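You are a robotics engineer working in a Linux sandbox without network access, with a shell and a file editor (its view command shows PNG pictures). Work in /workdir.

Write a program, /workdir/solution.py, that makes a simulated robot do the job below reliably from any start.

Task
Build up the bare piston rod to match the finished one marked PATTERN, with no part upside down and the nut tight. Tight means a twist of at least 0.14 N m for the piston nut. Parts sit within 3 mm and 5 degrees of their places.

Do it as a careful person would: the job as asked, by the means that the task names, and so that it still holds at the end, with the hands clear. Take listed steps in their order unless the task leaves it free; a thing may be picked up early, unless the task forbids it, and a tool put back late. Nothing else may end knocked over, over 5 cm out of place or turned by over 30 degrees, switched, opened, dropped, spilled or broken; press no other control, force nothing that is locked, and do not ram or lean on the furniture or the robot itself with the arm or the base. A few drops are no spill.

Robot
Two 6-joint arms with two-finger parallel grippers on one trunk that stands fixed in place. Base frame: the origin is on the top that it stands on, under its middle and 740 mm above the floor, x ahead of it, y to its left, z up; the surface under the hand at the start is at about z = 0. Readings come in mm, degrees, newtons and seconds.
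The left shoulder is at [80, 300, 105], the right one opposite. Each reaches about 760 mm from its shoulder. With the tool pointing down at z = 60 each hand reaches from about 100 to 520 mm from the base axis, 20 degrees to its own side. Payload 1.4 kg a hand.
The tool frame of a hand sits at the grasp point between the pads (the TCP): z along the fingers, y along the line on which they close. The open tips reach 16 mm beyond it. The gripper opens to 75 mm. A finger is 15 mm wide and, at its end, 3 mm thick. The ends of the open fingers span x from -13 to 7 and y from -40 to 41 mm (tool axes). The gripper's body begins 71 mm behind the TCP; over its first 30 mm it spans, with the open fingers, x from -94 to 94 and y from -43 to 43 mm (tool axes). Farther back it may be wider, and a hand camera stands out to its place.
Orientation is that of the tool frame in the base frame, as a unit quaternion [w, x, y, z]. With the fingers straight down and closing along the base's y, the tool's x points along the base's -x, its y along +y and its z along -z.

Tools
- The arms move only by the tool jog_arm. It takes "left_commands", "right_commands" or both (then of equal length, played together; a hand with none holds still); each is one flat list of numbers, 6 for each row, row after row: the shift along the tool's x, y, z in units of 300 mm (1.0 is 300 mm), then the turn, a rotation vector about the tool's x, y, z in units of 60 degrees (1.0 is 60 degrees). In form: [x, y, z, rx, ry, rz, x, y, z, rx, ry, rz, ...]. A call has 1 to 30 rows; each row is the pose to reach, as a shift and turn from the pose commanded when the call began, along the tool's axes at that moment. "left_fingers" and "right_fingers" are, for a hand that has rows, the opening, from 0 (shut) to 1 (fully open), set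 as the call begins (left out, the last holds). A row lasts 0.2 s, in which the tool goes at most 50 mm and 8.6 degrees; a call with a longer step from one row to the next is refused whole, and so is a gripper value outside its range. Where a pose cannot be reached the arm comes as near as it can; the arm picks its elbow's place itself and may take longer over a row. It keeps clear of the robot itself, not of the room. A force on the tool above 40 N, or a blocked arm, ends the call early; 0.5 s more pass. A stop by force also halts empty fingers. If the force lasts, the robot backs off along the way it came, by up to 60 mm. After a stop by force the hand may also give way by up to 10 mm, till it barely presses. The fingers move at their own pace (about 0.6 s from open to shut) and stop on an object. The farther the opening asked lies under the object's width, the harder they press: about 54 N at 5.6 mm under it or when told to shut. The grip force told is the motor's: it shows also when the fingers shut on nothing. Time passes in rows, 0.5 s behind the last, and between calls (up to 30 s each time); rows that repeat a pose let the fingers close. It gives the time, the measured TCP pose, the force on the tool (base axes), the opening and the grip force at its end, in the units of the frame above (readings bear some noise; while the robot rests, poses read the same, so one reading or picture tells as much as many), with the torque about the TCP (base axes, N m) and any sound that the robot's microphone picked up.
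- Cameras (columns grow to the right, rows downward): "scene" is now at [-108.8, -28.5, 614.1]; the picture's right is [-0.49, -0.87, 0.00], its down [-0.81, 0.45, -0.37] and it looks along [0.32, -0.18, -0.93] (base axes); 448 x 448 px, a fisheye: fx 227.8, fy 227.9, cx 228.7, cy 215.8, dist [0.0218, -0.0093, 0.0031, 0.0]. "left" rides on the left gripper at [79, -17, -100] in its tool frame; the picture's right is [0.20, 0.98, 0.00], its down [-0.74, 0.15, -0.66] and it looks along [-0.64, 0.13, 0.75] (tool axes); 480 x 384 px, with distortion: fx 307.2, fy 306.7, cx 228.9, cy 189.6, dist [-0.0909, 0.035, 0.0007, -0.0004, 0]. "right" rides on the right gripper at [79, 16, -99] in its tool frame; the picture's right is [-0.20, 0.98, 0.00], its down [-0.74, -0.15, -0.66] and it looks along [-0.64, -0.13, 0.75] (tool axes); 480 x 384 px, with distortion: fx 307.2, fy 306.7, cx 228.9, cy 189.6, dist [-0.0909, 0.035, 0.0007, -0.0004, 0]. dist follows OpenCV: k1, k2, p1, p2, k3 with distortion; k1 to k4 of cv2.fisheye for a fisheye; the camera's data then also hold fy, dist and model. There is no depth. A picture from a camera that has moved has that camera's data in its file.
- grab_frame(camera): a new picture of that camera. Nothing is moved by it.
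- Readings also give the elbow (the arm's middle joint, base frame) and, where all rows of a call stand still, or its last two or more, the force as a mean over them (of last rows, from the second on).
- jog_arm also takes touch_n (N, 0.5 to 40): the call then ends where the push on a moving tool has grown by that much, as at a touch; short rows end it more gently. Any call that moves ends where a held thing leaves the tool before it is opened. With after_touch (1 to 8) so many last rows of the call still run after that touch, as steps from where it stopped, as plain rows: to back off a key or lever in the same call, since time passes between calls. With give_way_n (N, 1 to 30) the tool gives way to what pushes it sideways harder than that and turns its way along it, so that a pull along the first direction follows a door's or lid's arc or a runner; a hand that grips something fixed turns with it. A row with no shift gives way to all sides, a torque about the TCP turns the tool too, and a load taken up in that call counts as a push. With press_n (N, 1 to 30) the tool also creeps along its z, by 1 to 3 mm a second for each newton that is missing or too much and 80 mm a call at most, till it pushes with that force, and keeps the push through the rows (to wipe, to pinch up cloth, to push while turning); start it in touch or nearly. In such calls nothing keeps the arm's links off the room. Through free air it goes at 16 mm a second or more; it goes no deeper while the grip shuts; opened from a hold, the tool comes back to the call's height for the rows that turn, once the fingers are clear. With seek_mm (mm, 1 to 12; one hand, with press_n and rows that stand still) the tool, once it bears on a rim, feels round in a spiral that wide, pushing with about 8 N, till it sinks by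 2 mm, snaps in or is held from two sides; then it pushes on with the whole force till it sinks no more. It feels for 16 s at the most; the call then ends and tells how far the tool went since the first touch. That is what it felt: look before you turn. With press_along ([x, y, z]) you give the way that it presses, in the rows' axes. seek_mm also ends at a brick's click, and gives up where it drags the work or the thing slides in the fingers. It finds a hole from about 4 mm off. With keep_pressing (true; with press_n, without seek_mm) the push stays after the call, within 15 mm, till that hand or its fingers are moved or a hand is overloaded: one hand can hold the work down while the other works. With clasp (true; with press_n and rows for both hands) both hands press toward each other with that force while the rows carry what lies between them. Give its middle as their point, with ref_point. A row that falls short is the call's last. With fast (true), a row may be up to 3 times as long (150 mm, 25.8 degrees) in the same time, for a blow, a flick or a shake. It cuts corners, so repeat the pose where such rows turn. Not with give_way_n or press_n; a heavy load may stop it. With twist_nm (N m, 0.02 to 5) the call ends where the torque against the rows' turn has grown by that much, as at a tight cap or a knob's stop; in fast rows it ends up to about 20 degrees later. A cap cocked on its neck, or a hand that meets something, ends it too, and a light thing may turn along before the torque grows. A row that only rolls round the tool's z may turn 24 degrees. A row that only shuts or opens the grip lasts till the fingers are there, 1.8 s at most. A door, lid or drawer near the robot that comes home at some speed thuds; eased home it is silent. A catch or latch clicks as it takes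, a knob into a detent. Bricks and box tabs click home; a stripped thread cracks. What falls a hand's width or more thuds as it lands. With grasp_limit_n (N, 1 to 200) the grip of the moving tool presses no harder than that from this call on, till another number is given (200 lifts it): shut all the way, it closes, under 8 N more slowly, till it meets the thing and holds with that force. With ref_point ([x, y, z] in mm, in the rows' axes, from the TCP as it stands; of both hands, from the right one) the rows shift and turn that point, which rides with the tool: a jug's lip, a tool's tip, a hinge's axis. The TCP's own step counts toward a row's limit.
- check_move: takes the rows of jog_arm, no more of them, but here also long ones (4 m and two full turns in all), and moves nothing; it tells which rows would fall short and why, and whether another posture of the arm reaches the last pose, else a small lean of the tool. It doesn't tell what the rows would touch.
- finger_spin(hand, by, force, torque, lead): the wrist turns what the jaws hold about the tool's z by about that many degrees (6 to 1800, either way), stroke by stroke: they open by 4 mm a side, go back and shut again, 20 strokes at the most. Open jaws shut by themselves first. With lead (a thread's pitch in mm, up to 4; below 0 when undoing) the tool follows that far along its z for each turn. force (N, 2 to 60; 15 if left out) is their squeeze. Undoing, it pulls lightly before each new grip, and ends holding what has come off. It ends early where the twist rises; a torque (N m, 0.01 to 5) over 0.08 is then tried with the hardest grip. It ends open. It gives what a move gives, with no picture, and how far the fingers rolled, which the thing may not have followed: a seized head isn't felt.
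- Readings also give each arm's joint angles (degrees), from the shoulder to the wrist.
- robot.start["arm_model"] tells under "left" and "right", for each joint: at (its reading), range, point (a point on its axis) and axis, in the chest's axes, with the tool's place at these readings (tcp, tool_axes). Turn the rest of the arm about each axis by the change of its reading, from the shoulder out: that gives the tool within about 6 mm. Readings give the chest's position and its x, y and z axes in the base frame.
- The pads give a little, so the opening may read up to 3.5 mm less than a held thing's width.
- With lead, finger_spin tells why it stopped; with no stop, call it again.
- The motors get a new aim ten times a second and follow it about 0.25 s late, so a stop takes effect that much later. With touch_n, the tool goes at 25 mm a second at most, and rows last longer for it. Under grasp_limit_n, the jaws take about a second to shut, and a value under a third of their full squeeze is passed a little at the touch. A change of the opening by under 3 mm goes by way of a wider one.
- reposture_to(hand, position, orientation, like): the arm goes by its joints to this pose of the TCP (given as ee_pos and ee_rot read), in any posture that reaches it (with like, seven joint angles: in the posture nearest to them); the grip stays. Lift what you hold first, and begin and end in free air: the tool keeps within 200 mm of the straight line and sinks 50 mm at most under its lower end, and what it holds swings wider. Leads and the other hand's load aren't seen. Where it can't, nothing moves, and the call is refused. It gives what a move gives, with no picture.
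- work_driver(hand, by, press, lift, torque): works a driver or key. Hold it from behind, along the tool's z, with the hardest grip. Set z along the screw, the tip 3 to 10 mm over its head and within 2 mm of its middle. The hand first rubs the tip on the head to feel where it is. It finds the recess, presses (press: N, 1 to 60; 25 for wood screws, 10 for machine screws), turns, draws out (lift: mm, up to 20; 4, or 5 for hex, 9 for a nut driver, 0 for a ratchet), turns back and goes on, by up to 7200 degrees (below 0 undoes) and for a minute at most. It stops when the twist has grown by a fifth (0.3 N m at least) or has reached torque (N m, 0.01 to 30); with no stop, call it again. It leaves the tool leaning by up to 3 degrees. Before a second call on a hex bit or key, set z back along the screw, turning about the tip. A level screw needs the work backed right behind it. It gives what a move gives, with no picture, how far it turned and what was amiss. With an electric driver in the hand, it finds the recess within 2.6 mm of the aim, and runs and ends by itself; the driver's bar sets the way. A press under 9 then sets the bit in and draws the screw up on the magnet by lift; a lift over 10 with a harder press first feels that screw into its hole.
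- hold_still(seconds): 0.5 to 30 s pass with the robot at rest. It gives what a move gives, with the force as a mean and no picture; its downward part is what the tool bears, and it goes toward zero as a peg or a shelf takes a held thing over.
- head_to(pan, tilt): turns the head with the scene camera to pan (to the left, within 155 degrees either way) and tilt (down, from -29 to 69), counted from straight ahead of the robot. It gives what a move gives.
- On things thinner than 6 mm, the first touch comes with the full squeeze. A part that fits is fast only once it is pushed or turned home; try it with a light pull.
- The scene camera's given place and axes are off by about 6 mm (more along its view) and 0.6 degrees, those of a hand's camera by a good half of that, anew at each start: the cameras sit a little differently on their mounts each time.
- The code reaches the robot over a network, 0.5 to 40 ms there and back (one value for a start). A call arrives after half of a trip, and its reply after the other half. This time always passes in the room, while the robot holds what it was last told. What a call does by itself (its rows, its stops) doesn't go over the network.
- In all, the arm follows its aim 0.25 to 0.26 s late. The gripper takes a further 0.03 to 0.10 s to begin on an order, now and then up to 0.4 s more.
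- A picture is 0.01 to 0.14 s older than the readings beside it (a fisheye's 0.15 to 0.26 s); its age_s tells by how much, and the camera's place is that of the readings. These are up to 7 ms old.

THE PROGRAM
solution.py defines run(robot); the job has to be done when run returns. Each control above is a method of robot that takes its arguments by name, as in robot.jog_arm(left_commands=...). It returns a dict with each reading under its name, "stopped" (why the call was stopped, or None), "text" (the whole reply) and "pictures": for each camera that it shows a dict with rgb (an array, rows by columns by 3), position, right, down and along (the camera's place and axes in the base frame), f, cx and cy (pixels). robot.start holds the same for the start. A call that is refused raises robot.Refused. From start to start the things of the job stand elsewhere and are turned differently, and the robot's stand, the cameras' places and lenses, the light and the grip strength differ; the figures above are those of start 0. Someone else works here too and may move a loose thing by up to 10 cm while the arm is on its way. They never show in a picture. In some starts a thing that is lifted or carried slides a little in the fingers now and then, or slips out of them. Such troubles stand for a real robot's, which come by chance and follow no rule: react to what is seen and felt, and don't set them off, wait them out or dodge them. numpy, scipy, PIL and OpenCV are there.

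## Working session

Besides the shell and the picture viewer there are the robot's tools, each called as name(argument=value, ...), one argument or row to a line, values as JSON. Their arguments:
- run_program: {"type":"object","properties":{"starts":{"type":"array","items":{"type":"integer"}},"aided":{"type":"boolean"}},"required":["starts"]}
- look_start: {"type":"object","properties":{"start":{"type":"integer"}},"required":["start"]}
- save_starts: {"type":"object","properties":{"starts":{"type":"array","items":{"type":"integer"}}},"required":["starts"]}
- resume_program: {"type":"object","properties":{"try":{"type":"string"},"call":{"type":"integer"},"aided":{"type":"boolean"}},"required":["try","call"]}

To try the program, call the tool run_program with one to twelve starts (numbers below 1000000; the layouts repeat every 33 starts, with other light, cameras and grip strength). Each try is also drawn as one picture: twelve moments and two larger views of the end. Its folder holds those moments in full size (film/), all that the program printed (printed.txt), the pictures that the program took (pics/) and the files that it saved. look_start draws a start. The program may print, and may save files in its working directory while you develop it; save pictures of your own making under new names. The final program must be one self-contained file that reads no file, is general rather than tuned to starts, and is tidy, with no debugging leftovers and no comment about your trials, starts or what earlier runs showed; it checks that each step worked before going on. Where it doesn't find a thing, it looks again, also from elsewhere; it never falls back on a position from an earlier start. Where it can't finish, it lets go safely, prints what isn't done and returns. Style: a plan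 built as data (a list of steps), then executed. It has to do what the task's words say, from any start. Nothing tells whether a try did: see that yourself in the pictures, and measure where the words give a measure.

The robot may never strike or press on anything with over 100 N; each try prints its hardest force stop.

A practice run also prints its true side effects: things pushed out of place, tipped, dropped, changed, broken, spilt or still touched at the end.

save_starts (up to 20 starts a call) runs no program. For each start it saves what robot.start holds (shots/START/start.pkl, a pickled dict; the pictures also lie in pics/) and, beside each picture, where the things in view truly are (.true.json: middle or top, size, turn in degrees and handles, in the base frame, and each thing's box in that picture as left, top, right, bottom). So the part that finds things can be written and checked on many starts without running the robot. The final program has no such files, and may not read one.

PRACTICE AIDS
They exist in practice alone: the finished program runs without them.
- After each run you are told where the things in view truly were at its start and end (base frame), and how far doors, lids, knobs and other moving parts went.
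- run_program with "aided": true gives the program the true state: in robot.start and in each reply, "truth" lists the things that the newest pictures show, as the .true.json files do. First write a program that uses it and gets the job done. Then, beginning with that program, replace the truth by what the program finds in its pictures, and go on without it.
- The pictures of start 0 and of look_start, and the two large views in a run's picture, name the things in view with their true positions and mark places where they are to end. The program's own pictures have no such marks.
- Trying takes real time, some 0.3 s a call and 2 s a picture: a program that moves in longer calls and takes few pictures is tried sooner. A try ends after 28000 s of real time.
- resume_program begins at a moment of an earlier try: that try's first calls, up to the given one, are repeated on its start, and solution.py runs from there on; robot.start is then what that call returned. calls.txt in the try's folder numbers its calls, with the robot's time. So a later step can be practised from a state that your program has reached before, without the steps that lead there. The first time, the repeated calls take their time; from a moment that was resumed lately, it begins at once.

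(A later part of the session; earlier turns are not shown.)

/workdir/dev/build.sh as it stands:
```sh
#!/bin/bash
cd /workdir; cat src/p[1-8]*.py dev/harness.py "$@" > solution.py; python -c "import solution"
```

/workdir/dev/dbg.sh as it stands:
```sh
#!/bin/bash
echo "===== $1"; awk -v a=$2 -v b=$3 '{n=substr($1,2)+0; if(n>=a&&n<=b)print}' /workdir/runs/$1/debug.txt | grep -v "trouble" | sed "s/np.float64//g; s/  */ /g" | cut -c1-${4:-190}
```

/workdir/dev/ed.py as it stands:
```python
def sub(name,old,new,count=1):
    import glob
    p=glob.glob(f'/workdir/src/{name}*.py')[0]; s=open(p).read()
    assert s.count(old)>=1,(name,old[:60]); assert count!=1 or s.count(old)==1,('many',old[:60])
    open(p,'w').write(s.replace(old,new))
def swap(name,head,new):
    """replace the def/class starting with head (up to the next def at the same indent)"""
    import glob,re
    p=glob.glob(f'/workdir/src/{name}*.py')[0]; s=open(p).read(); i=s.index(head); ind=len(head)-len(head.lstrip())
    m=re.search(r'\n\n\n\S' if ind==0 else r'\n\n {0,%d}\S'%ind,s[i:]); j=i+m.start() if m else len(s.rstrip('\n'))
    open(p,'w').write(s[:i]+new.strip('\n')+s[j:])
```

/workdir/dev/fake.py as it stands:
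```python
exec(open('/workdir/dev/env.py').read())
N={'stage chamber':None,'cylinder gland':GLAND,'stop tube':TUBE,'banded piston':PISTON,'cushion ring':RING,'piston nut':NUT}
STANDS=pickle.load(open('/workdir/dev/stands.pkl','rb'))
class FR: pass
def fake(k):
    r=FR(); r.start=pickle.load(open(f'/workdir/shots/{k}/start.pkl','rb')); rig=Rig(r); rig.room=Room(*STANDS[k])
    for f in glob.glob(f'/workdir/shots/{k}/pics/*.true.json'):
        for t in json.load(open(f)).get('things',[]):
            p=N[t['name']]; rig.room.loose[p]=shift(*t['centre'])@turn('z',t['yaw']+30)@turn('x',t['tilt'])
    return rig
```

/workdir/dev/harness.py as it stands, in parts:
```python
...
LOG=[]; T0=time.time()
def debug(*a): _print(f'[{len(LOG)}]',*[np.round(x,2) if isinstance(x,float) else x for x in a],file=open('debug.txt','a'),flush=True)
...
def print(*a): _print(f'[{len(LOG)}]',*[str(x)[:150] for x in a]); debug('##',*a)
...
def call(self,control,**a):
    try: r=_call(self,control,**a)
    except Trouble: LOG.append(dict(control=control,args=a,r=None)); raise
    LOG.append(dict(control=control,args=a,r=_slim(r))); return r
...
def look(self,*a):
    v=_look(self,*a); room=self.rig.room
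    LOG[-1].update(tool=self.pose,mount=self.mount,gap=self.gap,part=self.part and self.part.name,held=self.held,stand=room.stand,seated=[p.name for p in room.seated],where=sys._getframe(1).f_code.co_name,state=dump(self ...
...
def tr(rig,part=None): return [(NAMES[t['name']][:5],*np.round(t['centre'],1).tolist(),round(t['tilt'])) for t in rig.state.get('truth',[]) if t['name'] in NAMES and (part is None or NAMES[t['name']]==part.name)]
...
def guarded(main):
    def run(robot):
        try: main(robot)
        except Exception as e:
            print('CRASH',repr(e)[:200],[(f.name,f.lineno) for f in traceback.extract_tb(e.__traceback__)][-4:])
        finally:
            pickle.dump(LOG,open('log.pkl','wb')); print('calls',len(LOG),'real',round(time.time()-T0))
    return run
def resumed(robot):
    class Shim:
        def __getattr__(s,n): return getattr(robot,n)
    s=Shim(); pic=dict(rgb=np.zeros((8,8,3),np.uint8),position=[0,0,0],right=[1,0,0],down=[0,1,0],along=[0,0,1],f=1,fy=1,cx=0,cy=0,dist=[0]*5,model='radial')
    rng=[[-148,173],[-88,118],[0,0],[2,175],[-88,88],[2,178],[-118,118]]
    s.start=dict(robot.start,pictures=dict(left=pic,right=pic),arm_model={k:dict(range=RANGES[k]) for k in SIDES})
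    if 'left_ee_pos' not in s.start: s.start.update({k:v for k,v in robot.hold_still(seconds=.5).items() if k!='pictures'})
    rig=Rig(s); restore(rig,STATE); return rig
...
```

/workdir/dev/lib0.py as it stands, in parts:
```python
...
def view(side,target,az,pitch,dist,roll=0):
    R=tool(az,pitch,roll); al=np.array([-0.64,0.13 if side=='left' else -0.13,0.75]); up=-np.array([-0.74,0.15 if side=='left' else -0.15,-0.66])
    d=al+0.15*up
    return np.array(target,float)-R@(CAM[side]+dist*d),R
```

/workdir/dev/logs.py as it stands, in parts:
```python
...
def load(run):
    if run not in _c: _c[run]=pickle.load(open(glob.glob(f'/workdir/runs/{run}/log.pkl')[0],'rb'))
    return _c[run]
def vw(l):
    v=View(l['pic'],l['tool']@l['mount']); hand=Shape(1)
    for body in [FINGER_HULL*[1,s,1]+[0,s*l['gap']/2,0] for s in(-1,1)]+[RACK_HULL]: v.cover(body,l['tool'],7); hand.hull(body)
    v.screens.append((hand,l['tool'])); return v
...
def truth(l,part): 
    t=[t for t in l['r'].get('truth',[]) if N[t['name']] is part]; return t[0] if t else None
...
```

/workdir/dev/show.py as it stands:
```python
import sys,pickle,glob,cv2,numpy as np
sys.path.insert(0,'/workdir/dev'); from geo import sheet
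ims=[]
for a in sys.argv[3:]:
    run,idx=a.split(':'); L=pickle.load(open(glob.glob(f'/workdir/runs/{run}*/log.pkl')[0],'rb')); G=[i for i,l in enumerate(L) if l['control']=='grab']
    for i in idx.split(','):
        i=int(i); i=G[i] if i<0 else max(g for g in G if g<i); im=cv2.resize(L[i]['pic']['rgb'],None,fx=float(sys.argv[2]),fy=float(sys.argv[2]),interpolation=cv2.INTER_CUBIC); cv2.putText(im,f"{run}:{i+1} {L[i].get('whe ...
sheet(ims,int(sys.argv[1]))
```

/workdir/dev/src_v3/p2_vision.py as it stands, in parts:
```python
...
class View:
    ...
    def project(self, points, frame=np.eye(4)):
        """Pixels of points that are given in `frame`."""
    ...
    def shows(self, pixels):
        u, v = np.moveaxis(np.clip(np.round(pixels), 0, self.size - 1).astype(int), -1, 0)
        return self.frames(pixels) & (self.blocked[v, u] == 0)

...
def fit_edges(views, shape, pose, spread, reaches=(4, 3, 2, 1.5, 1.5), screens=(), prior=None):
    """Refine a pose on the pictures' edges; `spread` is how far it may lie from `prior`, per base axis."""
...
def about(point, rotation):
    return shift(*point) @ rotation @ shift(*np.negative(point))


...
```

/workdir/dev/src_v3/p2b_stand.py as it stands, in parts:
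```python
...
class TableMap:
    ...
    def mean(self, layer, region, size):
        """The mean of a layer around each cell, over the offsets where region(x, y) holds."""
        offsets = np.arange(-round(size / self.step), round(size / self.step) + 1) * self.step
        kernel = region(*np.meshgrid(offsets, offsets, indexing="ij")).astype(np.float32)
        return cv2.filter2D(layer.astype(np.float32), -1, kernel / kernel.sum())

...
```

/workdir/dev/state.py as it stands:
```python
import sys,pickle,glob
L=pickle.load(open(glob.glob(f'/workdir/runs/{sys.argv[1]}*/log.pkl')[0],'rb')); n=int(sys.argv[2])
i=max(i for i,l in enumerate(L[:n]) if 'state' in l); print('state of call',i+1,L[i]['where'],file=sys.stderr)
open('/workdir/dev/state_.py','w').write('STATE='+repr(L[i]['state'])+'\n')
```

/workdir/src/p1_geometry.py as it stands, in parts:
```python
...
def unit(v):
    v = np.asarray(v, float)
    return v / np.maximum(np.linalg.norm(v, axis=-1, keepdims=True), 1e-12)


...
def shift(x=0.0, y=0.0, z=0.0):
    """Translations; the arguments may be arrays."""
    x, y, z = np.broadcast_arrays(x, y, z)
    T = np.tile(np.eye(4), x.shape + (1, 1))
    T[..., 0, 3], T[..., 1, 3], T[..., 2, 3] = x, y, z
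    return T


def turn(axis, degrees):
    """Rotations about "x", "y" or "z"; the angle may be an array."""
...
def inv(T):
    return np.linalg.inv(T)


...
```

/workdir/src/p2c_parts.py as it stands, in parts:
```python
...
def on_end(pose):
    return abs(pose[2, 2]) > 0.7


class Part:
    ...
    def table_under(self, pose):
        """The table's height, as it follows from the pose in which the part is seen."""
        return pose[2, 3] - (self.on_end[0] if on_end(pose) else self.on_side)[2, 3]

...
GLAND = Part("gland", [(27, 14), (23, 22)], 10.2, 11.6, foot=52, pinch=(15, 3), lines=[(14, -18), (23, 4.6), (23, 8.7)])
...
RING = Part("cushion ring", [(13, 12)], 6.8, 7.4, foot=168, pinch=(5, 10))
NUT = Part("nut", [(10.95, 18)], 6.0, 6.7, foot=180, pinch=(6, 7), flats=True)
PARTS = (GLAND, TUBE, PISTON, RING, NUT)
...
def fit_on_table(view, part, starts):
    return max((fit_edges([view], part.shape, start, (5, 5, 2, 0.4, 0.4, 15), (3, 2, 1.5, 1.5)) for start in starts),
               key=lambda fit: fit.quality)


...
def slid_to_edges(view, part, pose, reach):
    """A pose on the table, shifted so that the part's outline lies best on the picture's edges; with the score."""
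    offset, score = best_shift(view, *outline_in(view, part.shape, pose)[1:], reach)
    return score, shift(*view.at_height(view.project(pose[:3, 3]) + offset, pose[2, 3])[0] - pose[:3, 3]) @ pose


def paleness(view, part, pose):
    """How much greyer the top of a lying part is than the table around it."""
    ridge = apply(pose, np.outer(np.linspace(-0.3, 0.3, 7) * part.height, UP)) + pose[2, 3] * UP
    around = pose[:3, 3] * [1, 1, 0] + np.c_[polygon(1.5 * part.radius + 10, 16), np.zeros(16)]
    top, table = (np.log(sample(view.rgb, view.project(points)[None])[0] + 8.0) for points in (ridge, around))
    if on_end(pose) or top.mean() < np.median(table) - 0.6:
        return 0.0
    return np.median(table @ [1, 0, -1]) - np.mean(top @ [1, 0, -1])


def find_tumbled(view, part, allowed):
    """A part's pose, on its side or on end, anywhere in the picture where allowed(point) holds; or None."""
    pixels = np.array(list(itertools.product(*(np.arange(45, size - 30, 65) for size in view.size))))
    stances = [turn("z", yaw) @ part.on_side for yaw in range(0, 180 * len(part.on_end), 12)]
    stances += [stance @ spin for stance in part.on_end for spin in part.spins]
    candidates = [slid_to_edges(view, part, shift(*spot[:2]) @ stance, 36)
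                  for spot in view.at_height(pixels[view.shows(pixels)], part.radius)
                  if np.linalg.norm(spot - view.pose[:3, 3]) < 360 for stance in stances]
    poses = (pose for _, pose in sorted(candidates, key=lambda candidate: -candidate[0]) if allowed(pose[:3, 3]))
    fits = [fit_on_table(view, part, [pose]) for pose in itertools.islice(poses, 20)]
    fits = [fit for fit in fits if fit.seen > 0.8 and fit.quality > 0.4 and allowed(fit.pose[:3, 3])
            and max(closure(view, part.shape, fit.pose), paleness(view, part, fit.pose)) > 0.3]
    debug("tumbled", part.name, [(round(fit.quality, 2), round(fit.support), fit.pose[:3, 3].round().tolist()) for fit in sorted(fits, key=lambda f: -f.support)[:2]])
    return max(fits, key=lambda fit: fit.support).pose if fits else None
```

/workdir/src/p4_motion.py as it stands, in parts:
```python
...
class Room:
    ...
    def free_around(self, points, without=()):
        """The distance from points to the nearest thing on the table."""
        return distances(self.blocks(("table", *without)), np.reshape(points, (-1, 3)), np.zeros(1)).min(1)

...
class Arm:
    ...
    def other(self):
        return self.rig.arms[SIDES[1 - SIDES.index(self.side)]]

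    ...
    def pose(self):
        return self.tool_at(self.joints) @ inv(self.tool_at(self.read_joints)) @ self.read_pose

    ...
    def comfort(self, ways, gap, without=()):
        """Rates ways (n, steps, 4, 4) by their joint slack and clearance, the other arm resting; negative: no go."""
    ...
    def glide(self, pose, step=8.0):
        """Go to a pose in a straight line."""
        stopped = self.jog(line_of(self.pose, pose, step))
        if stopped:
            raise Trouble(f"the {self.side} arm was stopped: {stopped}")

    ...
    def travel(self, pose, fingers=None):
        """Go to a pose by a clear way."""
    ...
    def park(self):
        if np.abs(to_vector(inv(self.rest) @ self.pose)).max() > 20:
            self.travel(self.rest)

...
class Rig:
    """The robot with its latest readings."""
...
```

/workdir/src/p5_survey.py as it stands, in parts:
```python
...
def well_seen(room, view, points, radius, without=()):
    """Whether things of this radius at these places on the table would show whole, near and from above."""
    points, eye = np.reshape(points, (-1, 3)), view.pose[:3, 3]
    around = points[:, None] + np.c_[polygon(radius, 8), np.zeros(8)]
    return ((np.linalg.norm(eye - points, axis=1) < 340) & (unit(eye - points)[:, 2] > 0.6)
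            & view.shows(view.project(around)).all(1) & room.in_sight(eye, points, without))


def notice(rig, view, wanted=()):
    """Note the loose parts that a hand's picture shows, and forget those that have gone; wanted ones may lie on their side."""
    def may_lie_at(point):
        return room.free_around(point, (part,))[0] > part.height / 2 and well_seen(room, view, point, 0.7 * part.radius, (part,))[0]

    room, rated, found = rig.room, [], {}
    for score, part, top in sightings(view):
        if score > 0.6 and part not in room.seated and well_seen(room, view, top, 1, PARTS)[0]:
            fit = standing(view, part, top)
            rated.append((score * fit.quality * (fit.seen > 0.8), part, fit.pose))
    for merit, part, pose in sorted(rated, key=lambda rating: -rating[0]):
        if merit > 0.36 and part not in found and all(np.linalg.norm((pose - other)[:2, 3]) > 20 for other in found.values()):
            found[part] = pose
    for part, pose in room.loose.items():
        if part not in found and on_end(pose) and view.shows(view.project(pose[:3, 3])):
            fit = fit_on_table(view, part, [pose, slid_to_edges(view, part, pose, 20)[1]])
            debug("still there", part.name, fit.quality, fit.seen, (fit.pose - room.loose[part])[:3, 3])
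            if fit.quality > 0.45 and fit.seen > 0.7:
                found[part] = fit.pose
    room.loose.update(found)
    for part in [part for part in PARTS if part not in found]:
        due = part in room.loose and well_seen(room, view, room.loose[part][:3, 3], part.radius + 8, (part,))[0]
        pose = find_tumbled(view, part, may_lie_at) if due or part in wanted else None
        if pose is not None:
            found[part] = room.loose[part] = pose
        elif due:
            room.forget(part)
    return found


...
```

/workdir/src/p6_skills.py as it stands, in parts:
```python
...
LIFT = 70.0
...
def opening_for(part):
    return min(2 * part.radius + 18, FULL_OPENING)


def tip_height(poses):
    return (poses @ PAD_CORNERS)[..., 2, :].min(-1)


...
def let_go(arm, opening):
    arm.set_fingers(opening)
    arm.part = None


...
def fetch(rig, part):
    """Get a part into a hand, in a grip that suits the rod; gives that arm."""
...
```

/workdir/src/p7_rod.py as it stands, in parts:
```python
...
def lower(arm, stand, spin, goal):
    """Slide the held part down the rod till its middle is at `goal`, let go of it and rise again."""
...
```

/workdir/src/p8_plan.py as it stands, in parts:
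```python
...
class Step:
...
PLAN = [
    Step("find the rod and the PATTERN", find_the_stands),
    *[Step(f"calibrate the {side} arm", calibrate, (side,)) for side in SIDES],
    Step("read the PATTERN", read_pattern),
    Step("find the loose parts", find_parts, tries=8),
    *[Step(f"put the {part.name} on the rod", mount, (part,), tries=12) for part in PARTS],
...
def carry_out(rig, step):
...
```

```bash
cd /workdir && dev/dbg.sh 019_start88 60 165 230; dev/dbg.sh 019_start47 205 228; dev/dbg.sh 019_start49 268 290
```

```text
===== 019_start88
[60] in hand gland 126.56 126.56 [-1.1 0.4 -0.6] 0.2 53.4 [('gland', 238.0, 125.0, 81.0, 178)]
[60] handover 50.47 [152.4 -58.6 142.9]
[62] in hand gland 120.81 120.81 [-0.1 0. 0.1] 0.1 53.4 [('gland', 166.0, -59.0, 130.0, 106)]
[64] taker sees 0.71 [ 1.2 0.1 2. 0.5 -0.1 0. ]
[68] taker sees 0.7 [-0.1 0.7 -1.2 0.3 0.1 -0.1]
[73] in hand gland 59.37 59.37 [-2. -0.1 4.1] 0.2 45.2 [('gland', 166.0, -55.0, 122.0, 105)]
[75] ## put the gland on the rod: the left arm was stopped on its way: stopped in row 22 (left hand): the held thing left the tool; the commanded pose is now the measured one
[82] tumbled gland []
[85] tumbled gland []
[87] still there stop tube 0.83 1.0 [-3.7 -0.1 -0.9]
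[87] tumbled gland []
[89] tumbled gland []
[91] still there stop tube 0.93 0.45 [-0.7 0.5 -0.8]
[91] tumbled gland []
[93] tumbled gland []
[96] tumbled gland []
[99] tumbled gland []
[102] tumbled gland []
[104] tumbled gland []
[107] tumbled gland [(0.75, 87, [225.0, -204.0, 24.0]), (0.75, 87, [225.0, -204.0, 24.0])]
[107] pick gland left 6.03 -64 [ 225.2 -204.1 23.8] [-0.4 0.9 -0.2]
[110] still there cushion ring 0.87 1.0 [12.3 0.2 2.1]
[110] still there nut 0.6 1.0 [16.5 -5.6 -0.4]
[110] tumbled gland []
[110] ## put the gland on the rod: the gland is not where it was
[115] still there stop tube 0.98 0.67 [ 4.8 -0.9 -1.3]
[115] tumbled gland []
[117] tumbled gland [(0.58, 54, [231.0, -205.0, 22.0]), (0.58, 52, [231.0, -205.0, 22.0])]
[117] pick gland right 2.18 -105 [ 230.9 -204.9 22.1] [-0.5 0.9 -0.2]
[119] still there nut 0.49 1.0 [ 0.9 1.6 -0.9]
[119] tumbled gland []
[119] ## put the gland on the rod: the gland is not where it was
[124] still there stop tube 0.93 0.77 [ 4.6 -0.2 -1.4]
[124] tumbled gland []
[126] still there stop tube 0.84 1.0 [ 0.7 -1.5 -0.2]
[126] tumbled gland []
[129] tumbled gland []
[132] still there stop tube 0.92 0.74 [-6.4 2.1 0.1]
[132] tumbled gland [(0.65, 76, [225.0, -204.0, 23.0]), (0.65, 76, [225.0, -204.0, 23.0])]
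[132] pick gland left 5.78 -64 [ 224.7 -203.8 23.3] [-0.4 0.9 -0.2]
[135] still there cushion ring 0.86 1.0 [13.8 0.2 2.4]
[135] still there nut 0.61 1.0 [17.3 -5.3 -0. ]
[135] tumbled gland []
[135] ## put the gland on the rod: the gland is not where it was
[140] tumbled gland []
[143] tumbled gland []
[146] still there stop tube 0.85 1.0 [-0.2 -0.9 -0.6]
[146] tumbled gland []
[148] tumbled gland [(0.56, 47, [219.0, -210.0, 24.0]), (0.55, 41, [221.0, -209.0, 24.0])]
[148] pick gland left 12.09 -57 [ 218.9 -210.1 23.7] [-0.4 0.9 -0.2]
[151] still there stop tube 0.57 0.77 [ 5.6 -0.7 3.5]
[151] still there cushion ring 0.75 1.0 [12.8 0.9 0.9]
[151] still there nut 0.58 1.0 [16.8 -5. 0.1]
[151] tumbled gland []
[151] ## put the gland on the rod: the gland is not where it was
[156] still there stop tube 0.99 0.33 [-4.6 1.7 -0.8]
[156] still there cushion ring 0.79 1.0 [-8.6 0.9 -0.3]
[156] tumbled gland []
[158] still there cushion ring 0.88 1.0 [-5.8 -0.4 -0. ]
[158] tumbled gland [(0.71, 71, [227.0, -205.0, 24.0])]
[158] pick gland left 4.15 -64 [ 227.4 -204.7 23.6] [-0.4 0.9 -0.2]
[161] still there cushion ring 0.84 1.0 [11.1 0. 2.1]
[161] still there nut 0.6 1.0 [14.9 -5.7 -0.4]
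[161] tumbled gland []
[161] ## put the gland on the rod: the gland is not where it was
===== 019_start47
[206] in hand nut 45.29 45.29 [ 0.2 -0.7 -1.4] 0.1 18.2 [('nut', 184.0, -71.0, 79.0, 0)]
[208] in hand nut 46.43 46.43 [ 0.3 0.1 -0.4] 0.1 18.2 [('nut', 255.0, -46.0, 216.0, 1)]
[208] rod 0.78 [ 2.7 0.1 -2.2 0.4 0.5 0.1]
[212] in hand nut 43.6 43.6 [-0.4 -0.2 0.5] 0.1 18.2 [('nut', 281.0, -25.0, 205.0, 1)]
[212] again 0.75 [-2.3 1. -0.8 -0.1 -0.1 0.1] [ 1.6 -0.5 -0.1 0.1]
[214] push -2.0 3.45 [-1.5 1.1 0.7 0. ] [-1.4, -1.7, -2.1] d): the force on the tool changed b [('nut', 280.0, -25.0, 199.0, 0)]
[215] in hand nut 40.02 40.02 [ 0. 0.1 -0.2] 0.1 18.2 [('nut', 280.0, -25.0, 199.0, 0)]
[215] again 0.75 [ 0.7 -0.2 -0.4 -0.1 0. -0.2] [ 0.8 -0.9 -0.7 -0.1]
[215] nut at 3.64 [ 0.8 -0.9 194. ]
[216] ## put the nut on the rod: the nut does not go onto the rod
[221] in hand nut 37.66 36.43 [-0.3 -0.2 0.8] 2.9 18.2 [('nut', 257.0, -46.0, 215.0, 1)]
[221] rod 0.83 [ 0.9 1.1 -1.9 0.4 0.5 0.3]
[227] in hand nut 42.22 42.22 [ 0.4 0.1 -0.5] 0.1 18.2 [('nut', 279.0, -24.0, 207.0, 2)]
[227] again 0.76 [-0.1 -0.5 -1. 0.1 0.1 -0. ] [-0.4 0.9 -0.1 0. ]
===== 019_start49
[270] seen again 0.44 [-0.4 0.7 0.6] [-0.4, -0.1, 0.4]
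[275] seen again 0.49 [ 1.1 0.5 -0.6] [-0.7, -1.1, 0.5]
[278] in hand nut 32.74 32.74 [-1. 0.4 7.7] 0.1 18.0 [('nut', 115.0, -76.0, 70.0, 1)]
[278] set down nut [ 312.1 -208.2 9.2] [(111.3), (111.3), (111.2), (111.2), (111.2), (109.9), (111.2), (111.3)]
[278] ## put the nut on the rod: the right arm finds no clear way
[280] set down nut [ 261.7 -194.1 9.2] [(111.2), (111.2), (111.3), (111.1), (108.9), (111.3), (111.3), (111.2)]
[282] in hand nut 34.83 28.59 [0.5 0.1 1.2] 3.0 18.0 [('nut', 249.0, -198.0, 84.0, 1)]
[287] pick nut right 11.24 -35 [ 261.7 -194.1 9.2] [0. 0. 1.]
```

```bash
cd /workdir && python dev/show.py 3 1.2 019_start88:107,110,119,135,151,175
```

```text
(no output)
```

View /workdir/dev/m.png

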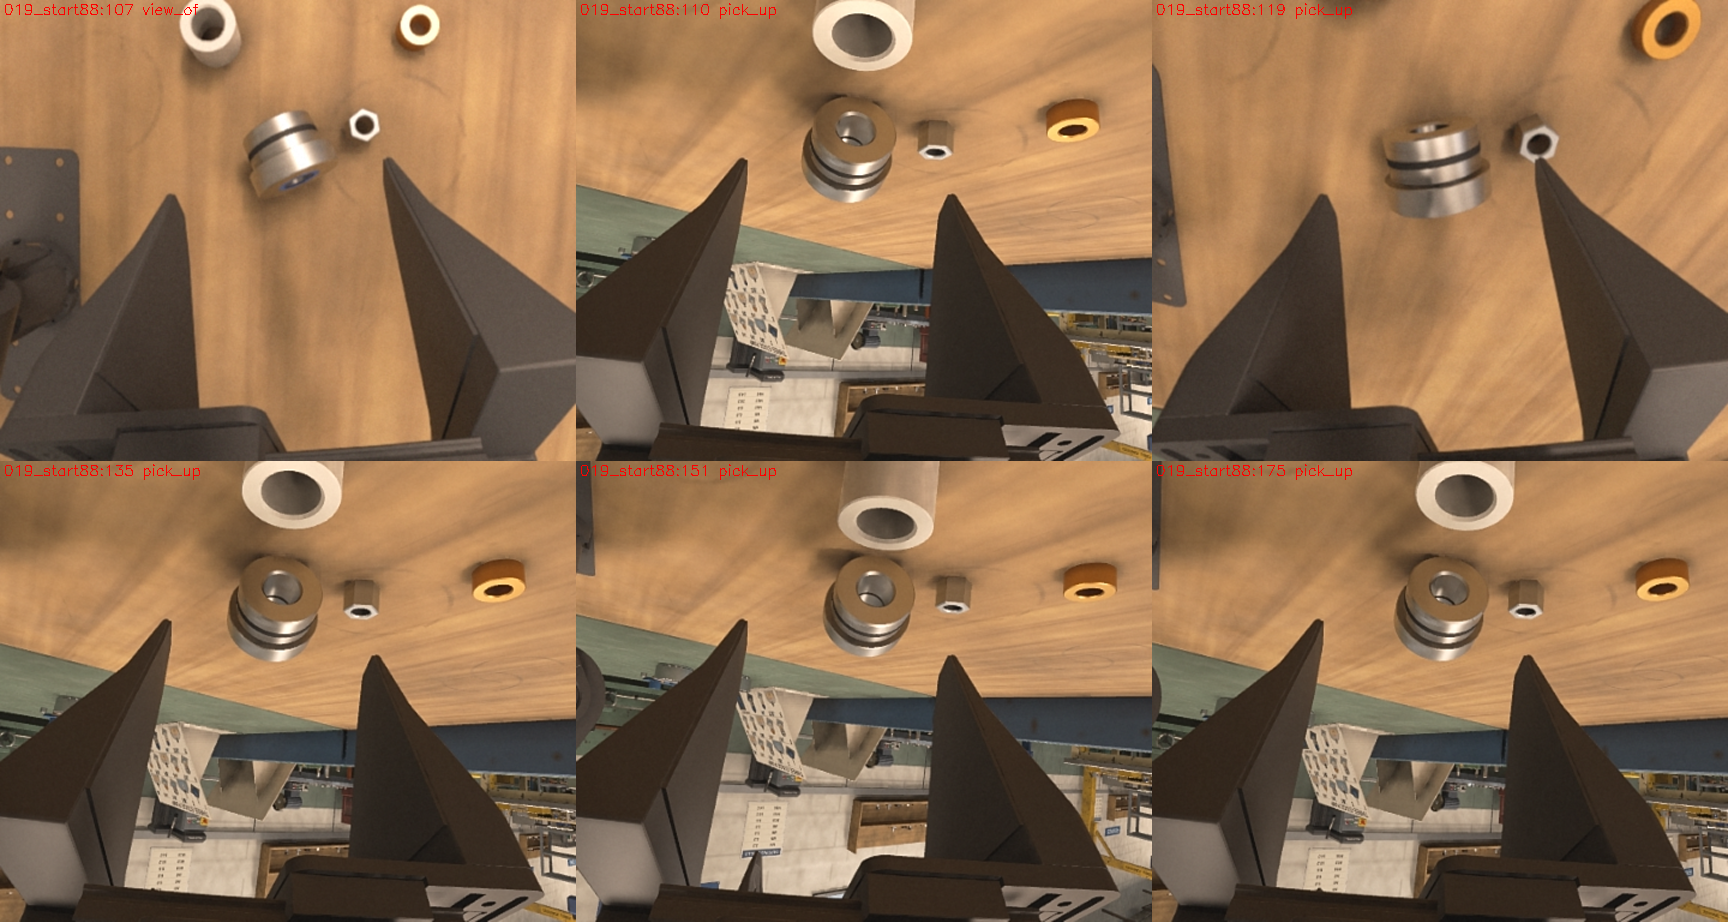

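```bash
cd /workdir && cat > /tmp/t.py <<'EOF'
exec(open('/workdir/dev/logs.py').read())
for run,part,idx in (('019_start88',GLAND,(110,119,135,151,175)),('018_start48',NUT,(312,316,322,325,331,340,344,368,371,396,399))):
    L=load(run)
    for i in idx:
        l=L[i-1]; v=vw(l); P=np.array(l['state']['loose'][part.name]); t=truth(l,part); out=[]
        P=shift(z=-part.table_under(P))@P
        for dz in (-9,-6,-3,0,3,6,9,12):
            fits=[fit_edges([v],part.shape,slid_to_edges(v,part,shift(z=dz)@about(P[:3,3],turn('z',y))@P,45)[1],(5,5,1,.4,.4,15),(3,2,1.5,1.5)) for y in(-12,0,12)]
            f=max(fits,key=lambda f:f.support); out.append(f'{dz}:{f.quality:.2f}/{f.support:.0f}')
        print(run,i,l['cam'],l['where'],'elev',round(np.degrees(np.arcsin(unit(v.pose[:3,3]-P[:3,3])[2]))),*out, 'true tool z-', )
EOF
OMP_NUM_THREADS=1 python /tmp/t.py
```

```text
019_start88 110 left pick_up elev 27 -9:0.43/37 -6:0.39/28 -3:0.44/37 0:0.74/95 3:0.80/105 6:0.77/106 9:0.65/81 12:0.57/67 true tool z-
019_start88 119 right pick_up elev 63 -9:0.58/65 -6:0.60/77 -3:0.61/79 0:0.53/63 3:0.46/50 6:0.32/20 9:0.23/0 12:0.20/-7 true tool z-
019_start88 135 left pick_up elev 27 -9:0.36/28 -6:0.39/29 -3:0.40/33 0:0.76/97 3:0.80/107 6:0.78/108 9:0.74/103 12:0.52/60 true tool z-
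019_start88 151 left pick_up elev 21 -9:0.36/25 -6:0.36/28 -3:0.45/37 0:0.73/92 3:0.83/103 6:0.82/102 9:0.71/95 12:0.38/26 true tool z-
019_start88 175 left pick_up elev 28 -9:0.36/31 -6:0.37/24 -3:0.46/40 0:0.69/98 3:0.78/108 6:0.77/110 9:0.75/102 12:0.51/56 true tool z-
018_start48 312 right pick_up elev 32 -9:0.39/16 -6:0.38/15 -3:0.42/19 0:0.48/23 3:0.52/30 6:0.57/38 9:0.58/38 12:0.44/24 true tool z-
018_start48 316 right seen_again elev 25 -9:0.35/12 -6:0.35/11 -3:0.38/17 0:0.40/15 3:0.46/26 6:0.52/32 9:0.52/30 12:0.36/16 true tool z-
018_start48 322 right pick_up elev 36 -9:0.38/15 -6:0.42/17 -3:0.40/17 0:0.45/22 3:0.48/26 6:0.51/29 9:0.50/31 12:0.41/19 true tool z-
018_start48 325 right seen_again elev 32 -9:0.36/13 -6:0.36/13 -3:0.32/11 0:0.38/14 3:0.48/28 6:0.54/35 9:0.58/37 12:0.44/22 true tool z-
018_start48 331 right pick_up elev 23 -9:0.37/15 -6:0.33/15 -3:0.44/19 0:0.46/26 3:0.53/32 6:0.56/36 9:0.55/34 12:0.42/22 true tool z-
018_start48 340 left pick_up elev 74 -9:0.47/20 -6:0.55/25 -3:0.52/28 0:0.57/32 3:0.67/35 6:0.67/37 9:0.61/39 12:0.61/38 true tool z-
018_start48 344 left seen_again elev 69 -9:0.46/28 -6:0.44/27 -3:0.45/24 0:0.53/33 3:0.66/43 6:0.74/55 9:0.71/56 12:0.63/44 true tool z-
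018_start48 368 right pick_up elev 39 -9:0.40/18 -6:0.38/18 -3:0.49/27 0:0.60/35 3:0.60/40 6:0.71/43 9:0.64/42 12:0.49/34 true tool z-
018_start48 371 right seen_again elev 32 -9:0.35/13 -6:0.33/11 -3:0.33/11 0:0.32/13 3:0.54/33 6:0.54/36 9:0.49/32 12:0.45/23 true tool z-
018_start48 396 left pick_up elev 40 -9:0.64/41 -6:0.71/47 -3:0.74/48 0:0.69/47 3:0.65/39 6:0.56/30 9:0.49/27 12:0.47/24 true tool z-
018_start48 399 left seen_again elev 34 -9:0.49/28 -6:0.68/43 -3:0.74/53 0:0.77/51 3:0.73/44 6:0.50/28 9:0.48/27 12:0.43/19 true tool z-
```

```bash
cd /workdir && cat > /tmp/e3.py <<'EOF'
import sys; sys.path.insert(0,'/workdir/dev')
from ed import *
sub('p2c','def paleness(','''def refit(view, part, pose):
    """The best fit of a part near this pose. As a hand's camera has it, the table may lie some mm higher or lower."""
    level = shift(z=-part.table_under(pose)) @ pose
    yaws = (0,) if on_end(pose) and not part.flats else (0, 12, -12)
    return fit_on_table(view, part, [slid_to_edges(view, part, shift(z=z) @ about(level[:3, 3], turn("z", yaw)) @ level, 32)[1]
                                     for z in (0, -4, 4, 8) for yaw in yaws])


def paleness(''')
sub('p2c','''    fits = [fit for fit in fits if fit.seen > 0.8 and fit.quality > 0.4''','''    fits += [refit(view, part, fit.pose) for fit in sorted(fits, key=lambda fit: -fit.support)[:3]]
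    fits = [fit for fit in fits if fit.seen > 0.8 and fit.quality > 0.45''')
sub('p5','''        return room.free_around(point, (part,))[0] > part.height / 2 and''','''        if part in room.loose and np.linalg.norm(point - room.loose[part][:3, 3]) < 30:
            return True
        return room.free_around(point, (part,))[0] > part.height / 3 and''')
sub('p5','''        if part not in found and on_end(pose) and view.shows(view.project(pose[:3, 3])):
            fit = fit_on_table(view, part, [pose, slid_to_edges(view, part, pose, 20)[1]])''','''        if part not in found and view.shows(view.project(pose[:3, 3])):
            fit = refit(view, part, pose)''')
sub('p5','if fit.quality > 0.45 and fit.seen > 0.7:','if fit.quality > (0.48 if on_end(pose) else 0.55) and fit.seen > 0.7:')
EOF
python /tmp/e3.py; ls dev/*.py | tr '\n' ' '; grep -l resumed dev/*.py | xargs tail -n 5 | cut -c1-200 | tail -30; OMP_NUM_THREADS=1 OPENBLAS_NUM_THREADS=1 timeout 560 python dev/t60.py
```

```text
dev/cal0.py dev/cal1.py dev/cal2.py dev/cal3.py dev/cal4.py dev/cal5.py dev/collect1.py dev/collect2.py dev/ed.py dev/env.py dev/exp1.py dev/exp2.py dev/exp3.py dev/exp4.py dev/fake.py dev/full.py dev/geo.py dev/harness.py dev/kin.py dev/lib0.py dev/logs.py dev/mont.py dev/sab.py dev/show.py dev/state.py dev/state_.py dev/t1.py dev/t10.py dev/t11.py dev/t12.py dev/t13.py dev/t14.py dev/t15.py dev/t16.py dev/t17.py dev/t18.py dev/t19.py dev/t2.py dev/t20.py dev/t21.py dev/t22.py dev/t23.py dev/t24.py dev/t25.py dev/t26.py dev/t27.py dev/t28.py dev/t29.py dev/t3.py dev/t30.py dev/t31.py dev/t32.py dev/t33.py dev/t34.py dev/t35.py dev/t36.py dev/t37.py dev/t38.py dev/t39.py dev/t4.py dev/t40.py dev/t41.py dev/t42.py dev/t43.py dev/t44.py dev/t45.py dev/t46.py dev/t47.py dev/t48.py dev/t49.py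 dev/t5.py dev/t50.py dev/t51.py dev/t52.py dev/t53.py dev/t54.py dev/t55.py dev/t56.py dev/t57.py dev/t58.py dev/t59.py dev/t6.py dev/t60.py dev/t7.py dev/t8.py dev/t9.py dev/trace.py dev/txt.py ==> dev/exp2.py <==
    for k in range(6):
        arm.set_fingers(0); debug('shut',arm.gap,arm.reading('force'),arm.reading('torque'),tr(rig),extra(rig))
        arm.jog(G(a0-np.arange(7.5,121,7.5),z-3)); debug('turned',arm.gap,to_vector(inv(G(a0-120,z))@arm.pose),arm.reading('force'),np.array(arm.reading('torque'))*100,tr(rig),extra(rig))
        arm.look()
        arm.set_fingers(31); arm.jog(G(a0-np.arange(120-7.5,-1,-7.5),z)); arm.settle(G(a0,z))

==> dev/exp3.py <==
            if abs(arm.reading('torque')[2])>1.2 or arm.gap>20: break
        else:
            arm.set_fingers(31); arm.jog(G(a0-np.arange(120-7.5,-1,-7.5),z)); arm.settle(G(a0,z),1.5); continue
        break
    arm.set_fingers(31); show('open',a0)

==> dev/harness.py <==
    rng=[[-148,173],[-88,118],[0,0],[2,175],[-88,88],[2,178],[-118,118]]
    s.start=dict(robot.start,pictures=dict(left=pic,right=pic),arm_model={k:dict(range=RANGES[k]) for k in SIDES})
    if 'left_ee_pos' not in s.start: s.start.update({k:v for k,v in robot.hold_still(seconds=.5).items() if k!='pictures'})
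    rig=Rig(s); restore(rig,STATE); return rig
RANGES={'left': [[-148.0, 173.0], [-88.0, 118.0], [0.0, 0.0], [2.0, 175.0], [-88.0, 88.0], [2.0, 178.0], [-118.0, 118.0]], 'right': [[-148.0, 173.0], [-88.0, 118.0], [0.0, 0.0], [2.0, 175.0], [-88.0, 
```

```bash
cd /workdir && cat > dev/res.sh <<'EOF'
#!/bin/bash
# res.sh RUN CALL FIRST_STEP
cd /workdir; python dev/state.py $1 $2; echo "_main=run
run=guarded(lambda robot: _main(robot,$3,resumed(robot)))" > dev/res_.py; dev/build.sh dev/state_.py dev/res_.py
EOF
chmod +x dev/res.sh; dev/res.sh 019_start88 110 5; sed -n 108,111p runs/019_start88/calls.txt | cut -c1-120; (OMP_NUM_THREADS=1 OPENBLAS_NUM_THREADS=1 nohup python dev/t60.py > /tmp/t60.out 2>&1 &)
```

```text
108 266.1 s jog_arm
109 271.8 s jog_arm
110 271.9 s grab_frame
111 277.0 s hold_stillstate of call 110 pick_up
```

resume_program(
  try="019_start88",
  call=110,
  aided=true,
)

```text
start 88: the program ran to its end; ended at 850 s after 401 calls; force stops 0; side effects: none; picture: runs/020_start88/film.png
truly, at the start (base frame, mm): 
truly, at the end (base frame, mm): cylinder gland middle [330.0, 25.0, 70.0], turned -52.0 degrees; stop tube middle [330.0, 25.0, 103.0], turned 142.0 degrees; banded piston middle [330.0, 25.0, 155.0], turned 90.0 degrees; cushion ring middle [330.0, 25.0, 174.0], turned -47.0 degrees; piston nut middle [330.0, 25.0, 189.0], turned 0.0 degrees
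[84] put the piston on the rod: the left arm was stopped: stopped in row 9 (left hand): the held thing left the tool; the commanded pose is now the measure
[101] put the piston on the rod: the left arm was stopped: stopped in row 10 (left hand): the held thing left the tool; the commanded pose is now the measur
[401] Done.
[401] calls 401 real 1037
```

```bash
cd /workdir && dev/dbg.sh 020_start88 0 125 210; cat /tmp/t60.out
```

```text
===== 020_start88
[0] pick gland left 5.54 -64 [ 225.2 -204.1 23.8] [-0.4 0.9 -0.2]
[2] still there cushion ring 0.86 1.0 [10.7 -0.4 2.5]
[2] still there nut 0.61 1.0 [14.2 -5.5 0.4]
[2] still there gland 0.82 1.0 [ 7. -0.1 6.9]
[5] seen again 0.78 [1. 1.4 0.6] [-0.7, 1.5, -0.5]
[9] seen again 0.69 [-2.4 -0.3 0.7] [1.3, -1.4, -0.5]
[12] in hand gland 84.27 84.27 [-0.8 -0.8 -0.1] 0.2 45.4 [('gland', 218.0, -148.0, 87.0, 98)]
[14] in hand gland 72.68 72.68 [-0.7 -0. 0.6] 0.1 45.4 [('gland', 307.0, 75.0, 210.0, 3)]
[14] rod 0.68 [-0.3 -0.8 -0.6 -0.2 -0.1 0.1]
[18] in hand gland 71.02 71.02 [-0. 0.1 0.2] 0.1 45.4 [('gland', 329.0, 23.0, 214.0, 1)]
[18] again 0.77 [ 1.4 0.9 -0.2 -0.1 -0.2 0.1] [-1.3 -1.6 0.1 -0.1]
[23] push 137.0 136.77 [ 1.1 0.1 -0. 0.1] [-1.9, 0.1, -4.9] [('gland', 329.0, 25.0, 205.0, 1)]
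[24] push 126.0 126.29 [-1.7 -0.2 -0.1 0. ] [-1.4, 0.5, -4.6] [('gland', 330.0, 23.0, 194.0, 1)]
[25] push 115.0 115.92 [-1.4 1.7 -0.1 -0.1] [0.6, 0.0, -3.3] [('gland', 328.0, 24.0, 184.0, 1)]
[26] push 104.0 102.53 [-0.2 0.5 -0. -0.2] [-1.8, -0.6, -4.9] [('gland', 329.0, 24.0, 170.0, 1)]
[27] push 93.0 92.37 [-0.5 -0.6 -0. 0.3] [0.7, 1.3, -3.3] [('gland', 330.0, 24.0, 160.0, 1)]
[28] push 80.0 86.45 [-1.4 0.6 1.7 -0.5] [-0.3, -0.2, -3.2] [('gland', 330.0, 24.0, 154.0, 2)]
[31] push -1.0 3.16 [-4. 1.8 0.4 -0.2] [-1.3, 7.0, 0.5] [('gland', 330.0, 25.0, 70.0, 0)]
[32] let go 7.25 [-1.5, 0.8, 0.3] [('gland', 330.0, 25.0, 70.0, 0)]
[36] side view 0.55 0.81 [-0.5 -0.5 -0.2 -0.6 -0.3 -0.6]
[36] on rod gland 0.83 [ 0. -0.2 0.5]
[36] pick stop tube left 13.8 -35 [ 173.2 -126.1 14.2] [ 0. -0. 1.]
[41] seen again 0.95 [0.9 0. 1.2] [-0.6, 1.0, -0.3]
[43] seen again 0.95 [-0.1 0.3 0.1] [0.3, -0.4, 0.9]
[46] in hand stop tube 62.91 62.91 [-0.2 -0.2 0.2] 0.0 32.8 [('stop ', 192.0, -122.0, 82.0, 0)]
[48] in hand stop tube 55.06 55.06 [ 0.7 -0.3 -1.3] 0.1 32.8 [('stop ', 339.0, 63.0, 222.0, 0)]
[48] rod 0.72 [ 0.3 0.6 -1.8 -0.1 -0.4 -0.1]
[52] in hand stop tube 54.15 54.15 [-0.7 0.3 1. ] 0.0 32.8 [('stop ', 330.0, 25.0, 211.0, 1)]
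[52] again 0.63 [ 0.5 0.4 0.3 -0.1 0.3 -0.2] [-0.1 -0.8 -0.5 -0.3]
[58] push 101.0 102.13 [ 0.9 -0.4 -0.1 -0.1] [1.4, -0.6, 1.7] [('stop ', 330.0, 25.0, 204.0, 0)]
[59] push 90.0 89.05 [-0.6 -1.4 0.1 0.3] [0.6, -0.8, 0.7] [('stop ', 332.0, 25.0, 190.0, 1)]
[60] push 79.0 79.66 [-0.7 0.5 0.1 -0.1] [-1.3, -0.1, 0.1] [('stop ', 330.0, 25.0, 181.0, 0)]
[61] push 68.0 68.71 [ 0.7 -0.1 -0. -0.1] [-0.7, 0.0, -0.1] [('stop ', 330.0, 26.0, 170.0, 0)]
[62] push 57.0 56.31 [ 0.6 -0.2 0. 0.3] [1.3, 0.0, 0.3] [('stop ', 331.0, 26.0, 158.0, 0)]
[63] push 44.0 45.52 [-0.9 0.9 0.3 0.1] [-0.7, 0.7, -0.6] [('stop ', 330.0, 25.0, 147.0, 1)]
[66] push -1.0 1.1 [0.4 0.1 0.1 0. ] [-1.7, -1.1, 3.8] [('stop ', 330.0, 25.0, 103.0, 0)]
[67] let go -0.0 [-1.7, 0.3, 0.5] [('stop ', 330.0, 25.0, 103.0, 0)]
[71] side view 0.75 0.72 [-1.6 0.3 1.3 0.1 0.2 -0.6]
[71] on rod stop tube 0.93 [ 0.2 0.6 -0.6]
[71] pick piston left 13.83 -35 [337.8 186.7 11.9] [ 0. -0. 1.]
[77] seen again 0.9 [-0.5 -1.1 0.5] [0.5, -0.1, -0.4]
[82] seen again 0.9 [0.3 0.4 0.2] [1.7, -0.2, -0.2]
[84] ## put the piston on the rod: the left arm was stopped: stopped in row 9 (left hand): the held thing left the tool; the commanded pose is now the measured one
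[92] pick piston left 13.83 -35 [339.6 190.8 8.2] [-0. -0. 1.]
[97] seen again 0.85 [0. 0.6 0.6] [0.8, -0.2, 0.1]
[99] seen again 0.85 [ 0.1 -0. 0.5] [-1.0, -0.7, 0.2]
[101] ## put the piston on the rod: the left arm was stopped: stopped in row 10 (left hand): the held thing left the tool; the commanded pose is now the measured one
[108] pick piston left 13.8 -35 [339.8 193.9 7.6] [ 0. -0. 1.]
[113] seen again 0.87 [-0. 0.4 0.4] [0.4, 0.4, 0.1]
[118] seen again 0.91 [-0.5 -1.2 0.8] [0.8, -0.2, -2.0]
[121] in hand piston 74.05 74.05 [-0.3 -0.1 0.6] 0.0 45.0 [('pisto', 347.0, 203.0, 79.0, 1)]
[123] in hand piston 71.08 71.08 [-0.1 0. 0.1] 0.1 45.0 [('pisto', 342.0, 76.0, 222.0, 1)]
[123] rod 0.68 [-0.3 -0.5 0.3 0.1 -0.4 -0.3]
[(('cushion ring', False, 'WRONG'), 4), (('cushion ring', False, 'none'), 64), (('cushion ring', False, 'ok'), 6), (('cushion ring', np.True_, 'ok'), 5), (('gland', False, 'none'), 64), (('gland', False, 'ok'), 4), (('gland', np.True_, 'none'), 1), (('gland', np.True_, 'ok'), 14), (('nut', False, 'WRONG'), 1), (('nut', False, 'none'), 57), (('nut', False, 'ok'), 2), (('nut', np.True_, 'none'), 5), (('nut', np.True_, 'ok'), 35), (('piston', False, 'none'), 46), (('piston', False, 'ok'), 4), (('piston', np.True_, 'none'), 3), (('piston', np.True_, 'ok'), 31), (('stop tube', False, 'none'), 70), (('stop tube', False, 'ok'), 2), (('stop tube', np.True_, 'ok'), 7)]
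```

View /workdir/dev/m.png

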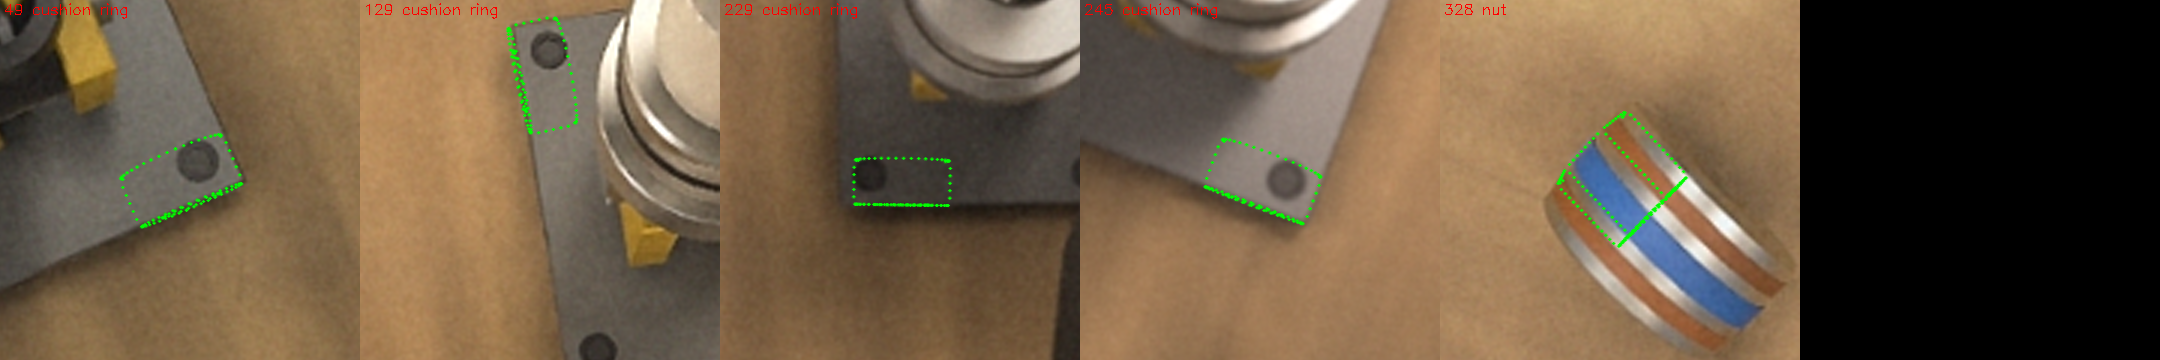

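```bash
cd /workdir && cat > /tmp/e4.py <<'EOF'
import sys; sys.path.insert(0,'/workdir/dev')
from ed import *
sub('p2c','if on_end(pose) or top.mean()','if part is RING or on_end(pose) or top.mean()')
sub('p2c','"""How much greyer the top of a lying part is than the table around it."""','"""How much greyer the top of a lying part is than the table around it; the brass ring is not."""')
sub('p5','return room.free_around(point, (part,))[0] > part.height / 3 and well_seen(room, view, point, 0.7 * part.radius, (part,))[0]','''return (room.free_around(point * [1, 1, 0], (part,))[0] > part.height / 3
                and well_seen(room, view, point, 0.7 * part.radius, (part,))[0])''')
EOF
python /tmp/e4.py; cat > dev/sab.py <<'EOF'
def lay_down(rig,part):
    arm=fetch(rig,part); n=3000; rng=np.random.default_rng(int(abs(rig.room.stand[0,3])*1000)+len(LOG))
    side=shift(z=part.radius+4)@turn('y',90)
    places=shift(rng.uniform(100,470,n),rng.uniform(-400,400,n))@turn('z',rng.uniform(0,360,n))@side@turn('z',180*rng.integers(0,2,n))
    goals=places@inv(arm.held); goals=shift(z=(6-tip_height(goals)).clip(0))@goals
    rating=arm.comfort(shift(z=[-6,30,LIFT])@goals[:,None],opening_for(part),('table',))
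    ok=(rating>3)&(rig.room.free_around(places[:,:3,3])>part.radius+20)&(goals[:,2,2]<-.2)
    if not ok.any(): debug('no place to lay'); return
    k=np.flatnonzero(ok)[0]; place,goal=places[k],goals[k]
    arm.other.park(); arm.travel(shift(z=LIFT)@goal); arm.glide(goal); let_go(arm,opening_for(part)); arm.glide(shift(z=LIFT+20)@goal)
    rig.call('hold_still',seconds=2); arm.look()
    rig.room.last_seen[part]=place[:3,3]+np.r_[rng.normal(size=2)*50,0]
    debug('laid',part.name,place[:3,3],tr(rig,part))
_main=run
def run(robot):
    rig=Rig(robot)
    for step in PLAN[:5]: assert carry_out(rig,step)
    k=int(abs(rig.room.stand[1,3])*997)%3
    for i,part in enumerate(PARTS):
        if i in ((0,2,4),(1,2,4),(0,2,3))[k]: carry_out(rig,Step('lay',lay_down,(part,),2))
        if not carry_out(rig,PLAN[5+i]): return
    print('mounted all')
run=guarded(run)
EOF
cat >> dev/harness.py <<'EOF'
_call2=Rig.call
def call2(self,control,**a):
    if time.time()-T0>3000: raise RuntimeError('real time limit')
    return _call2(self,control,**a)
Rig.call=call2
EOF
dev/build.sh dev/sab.py
```

```text
(no output)
```

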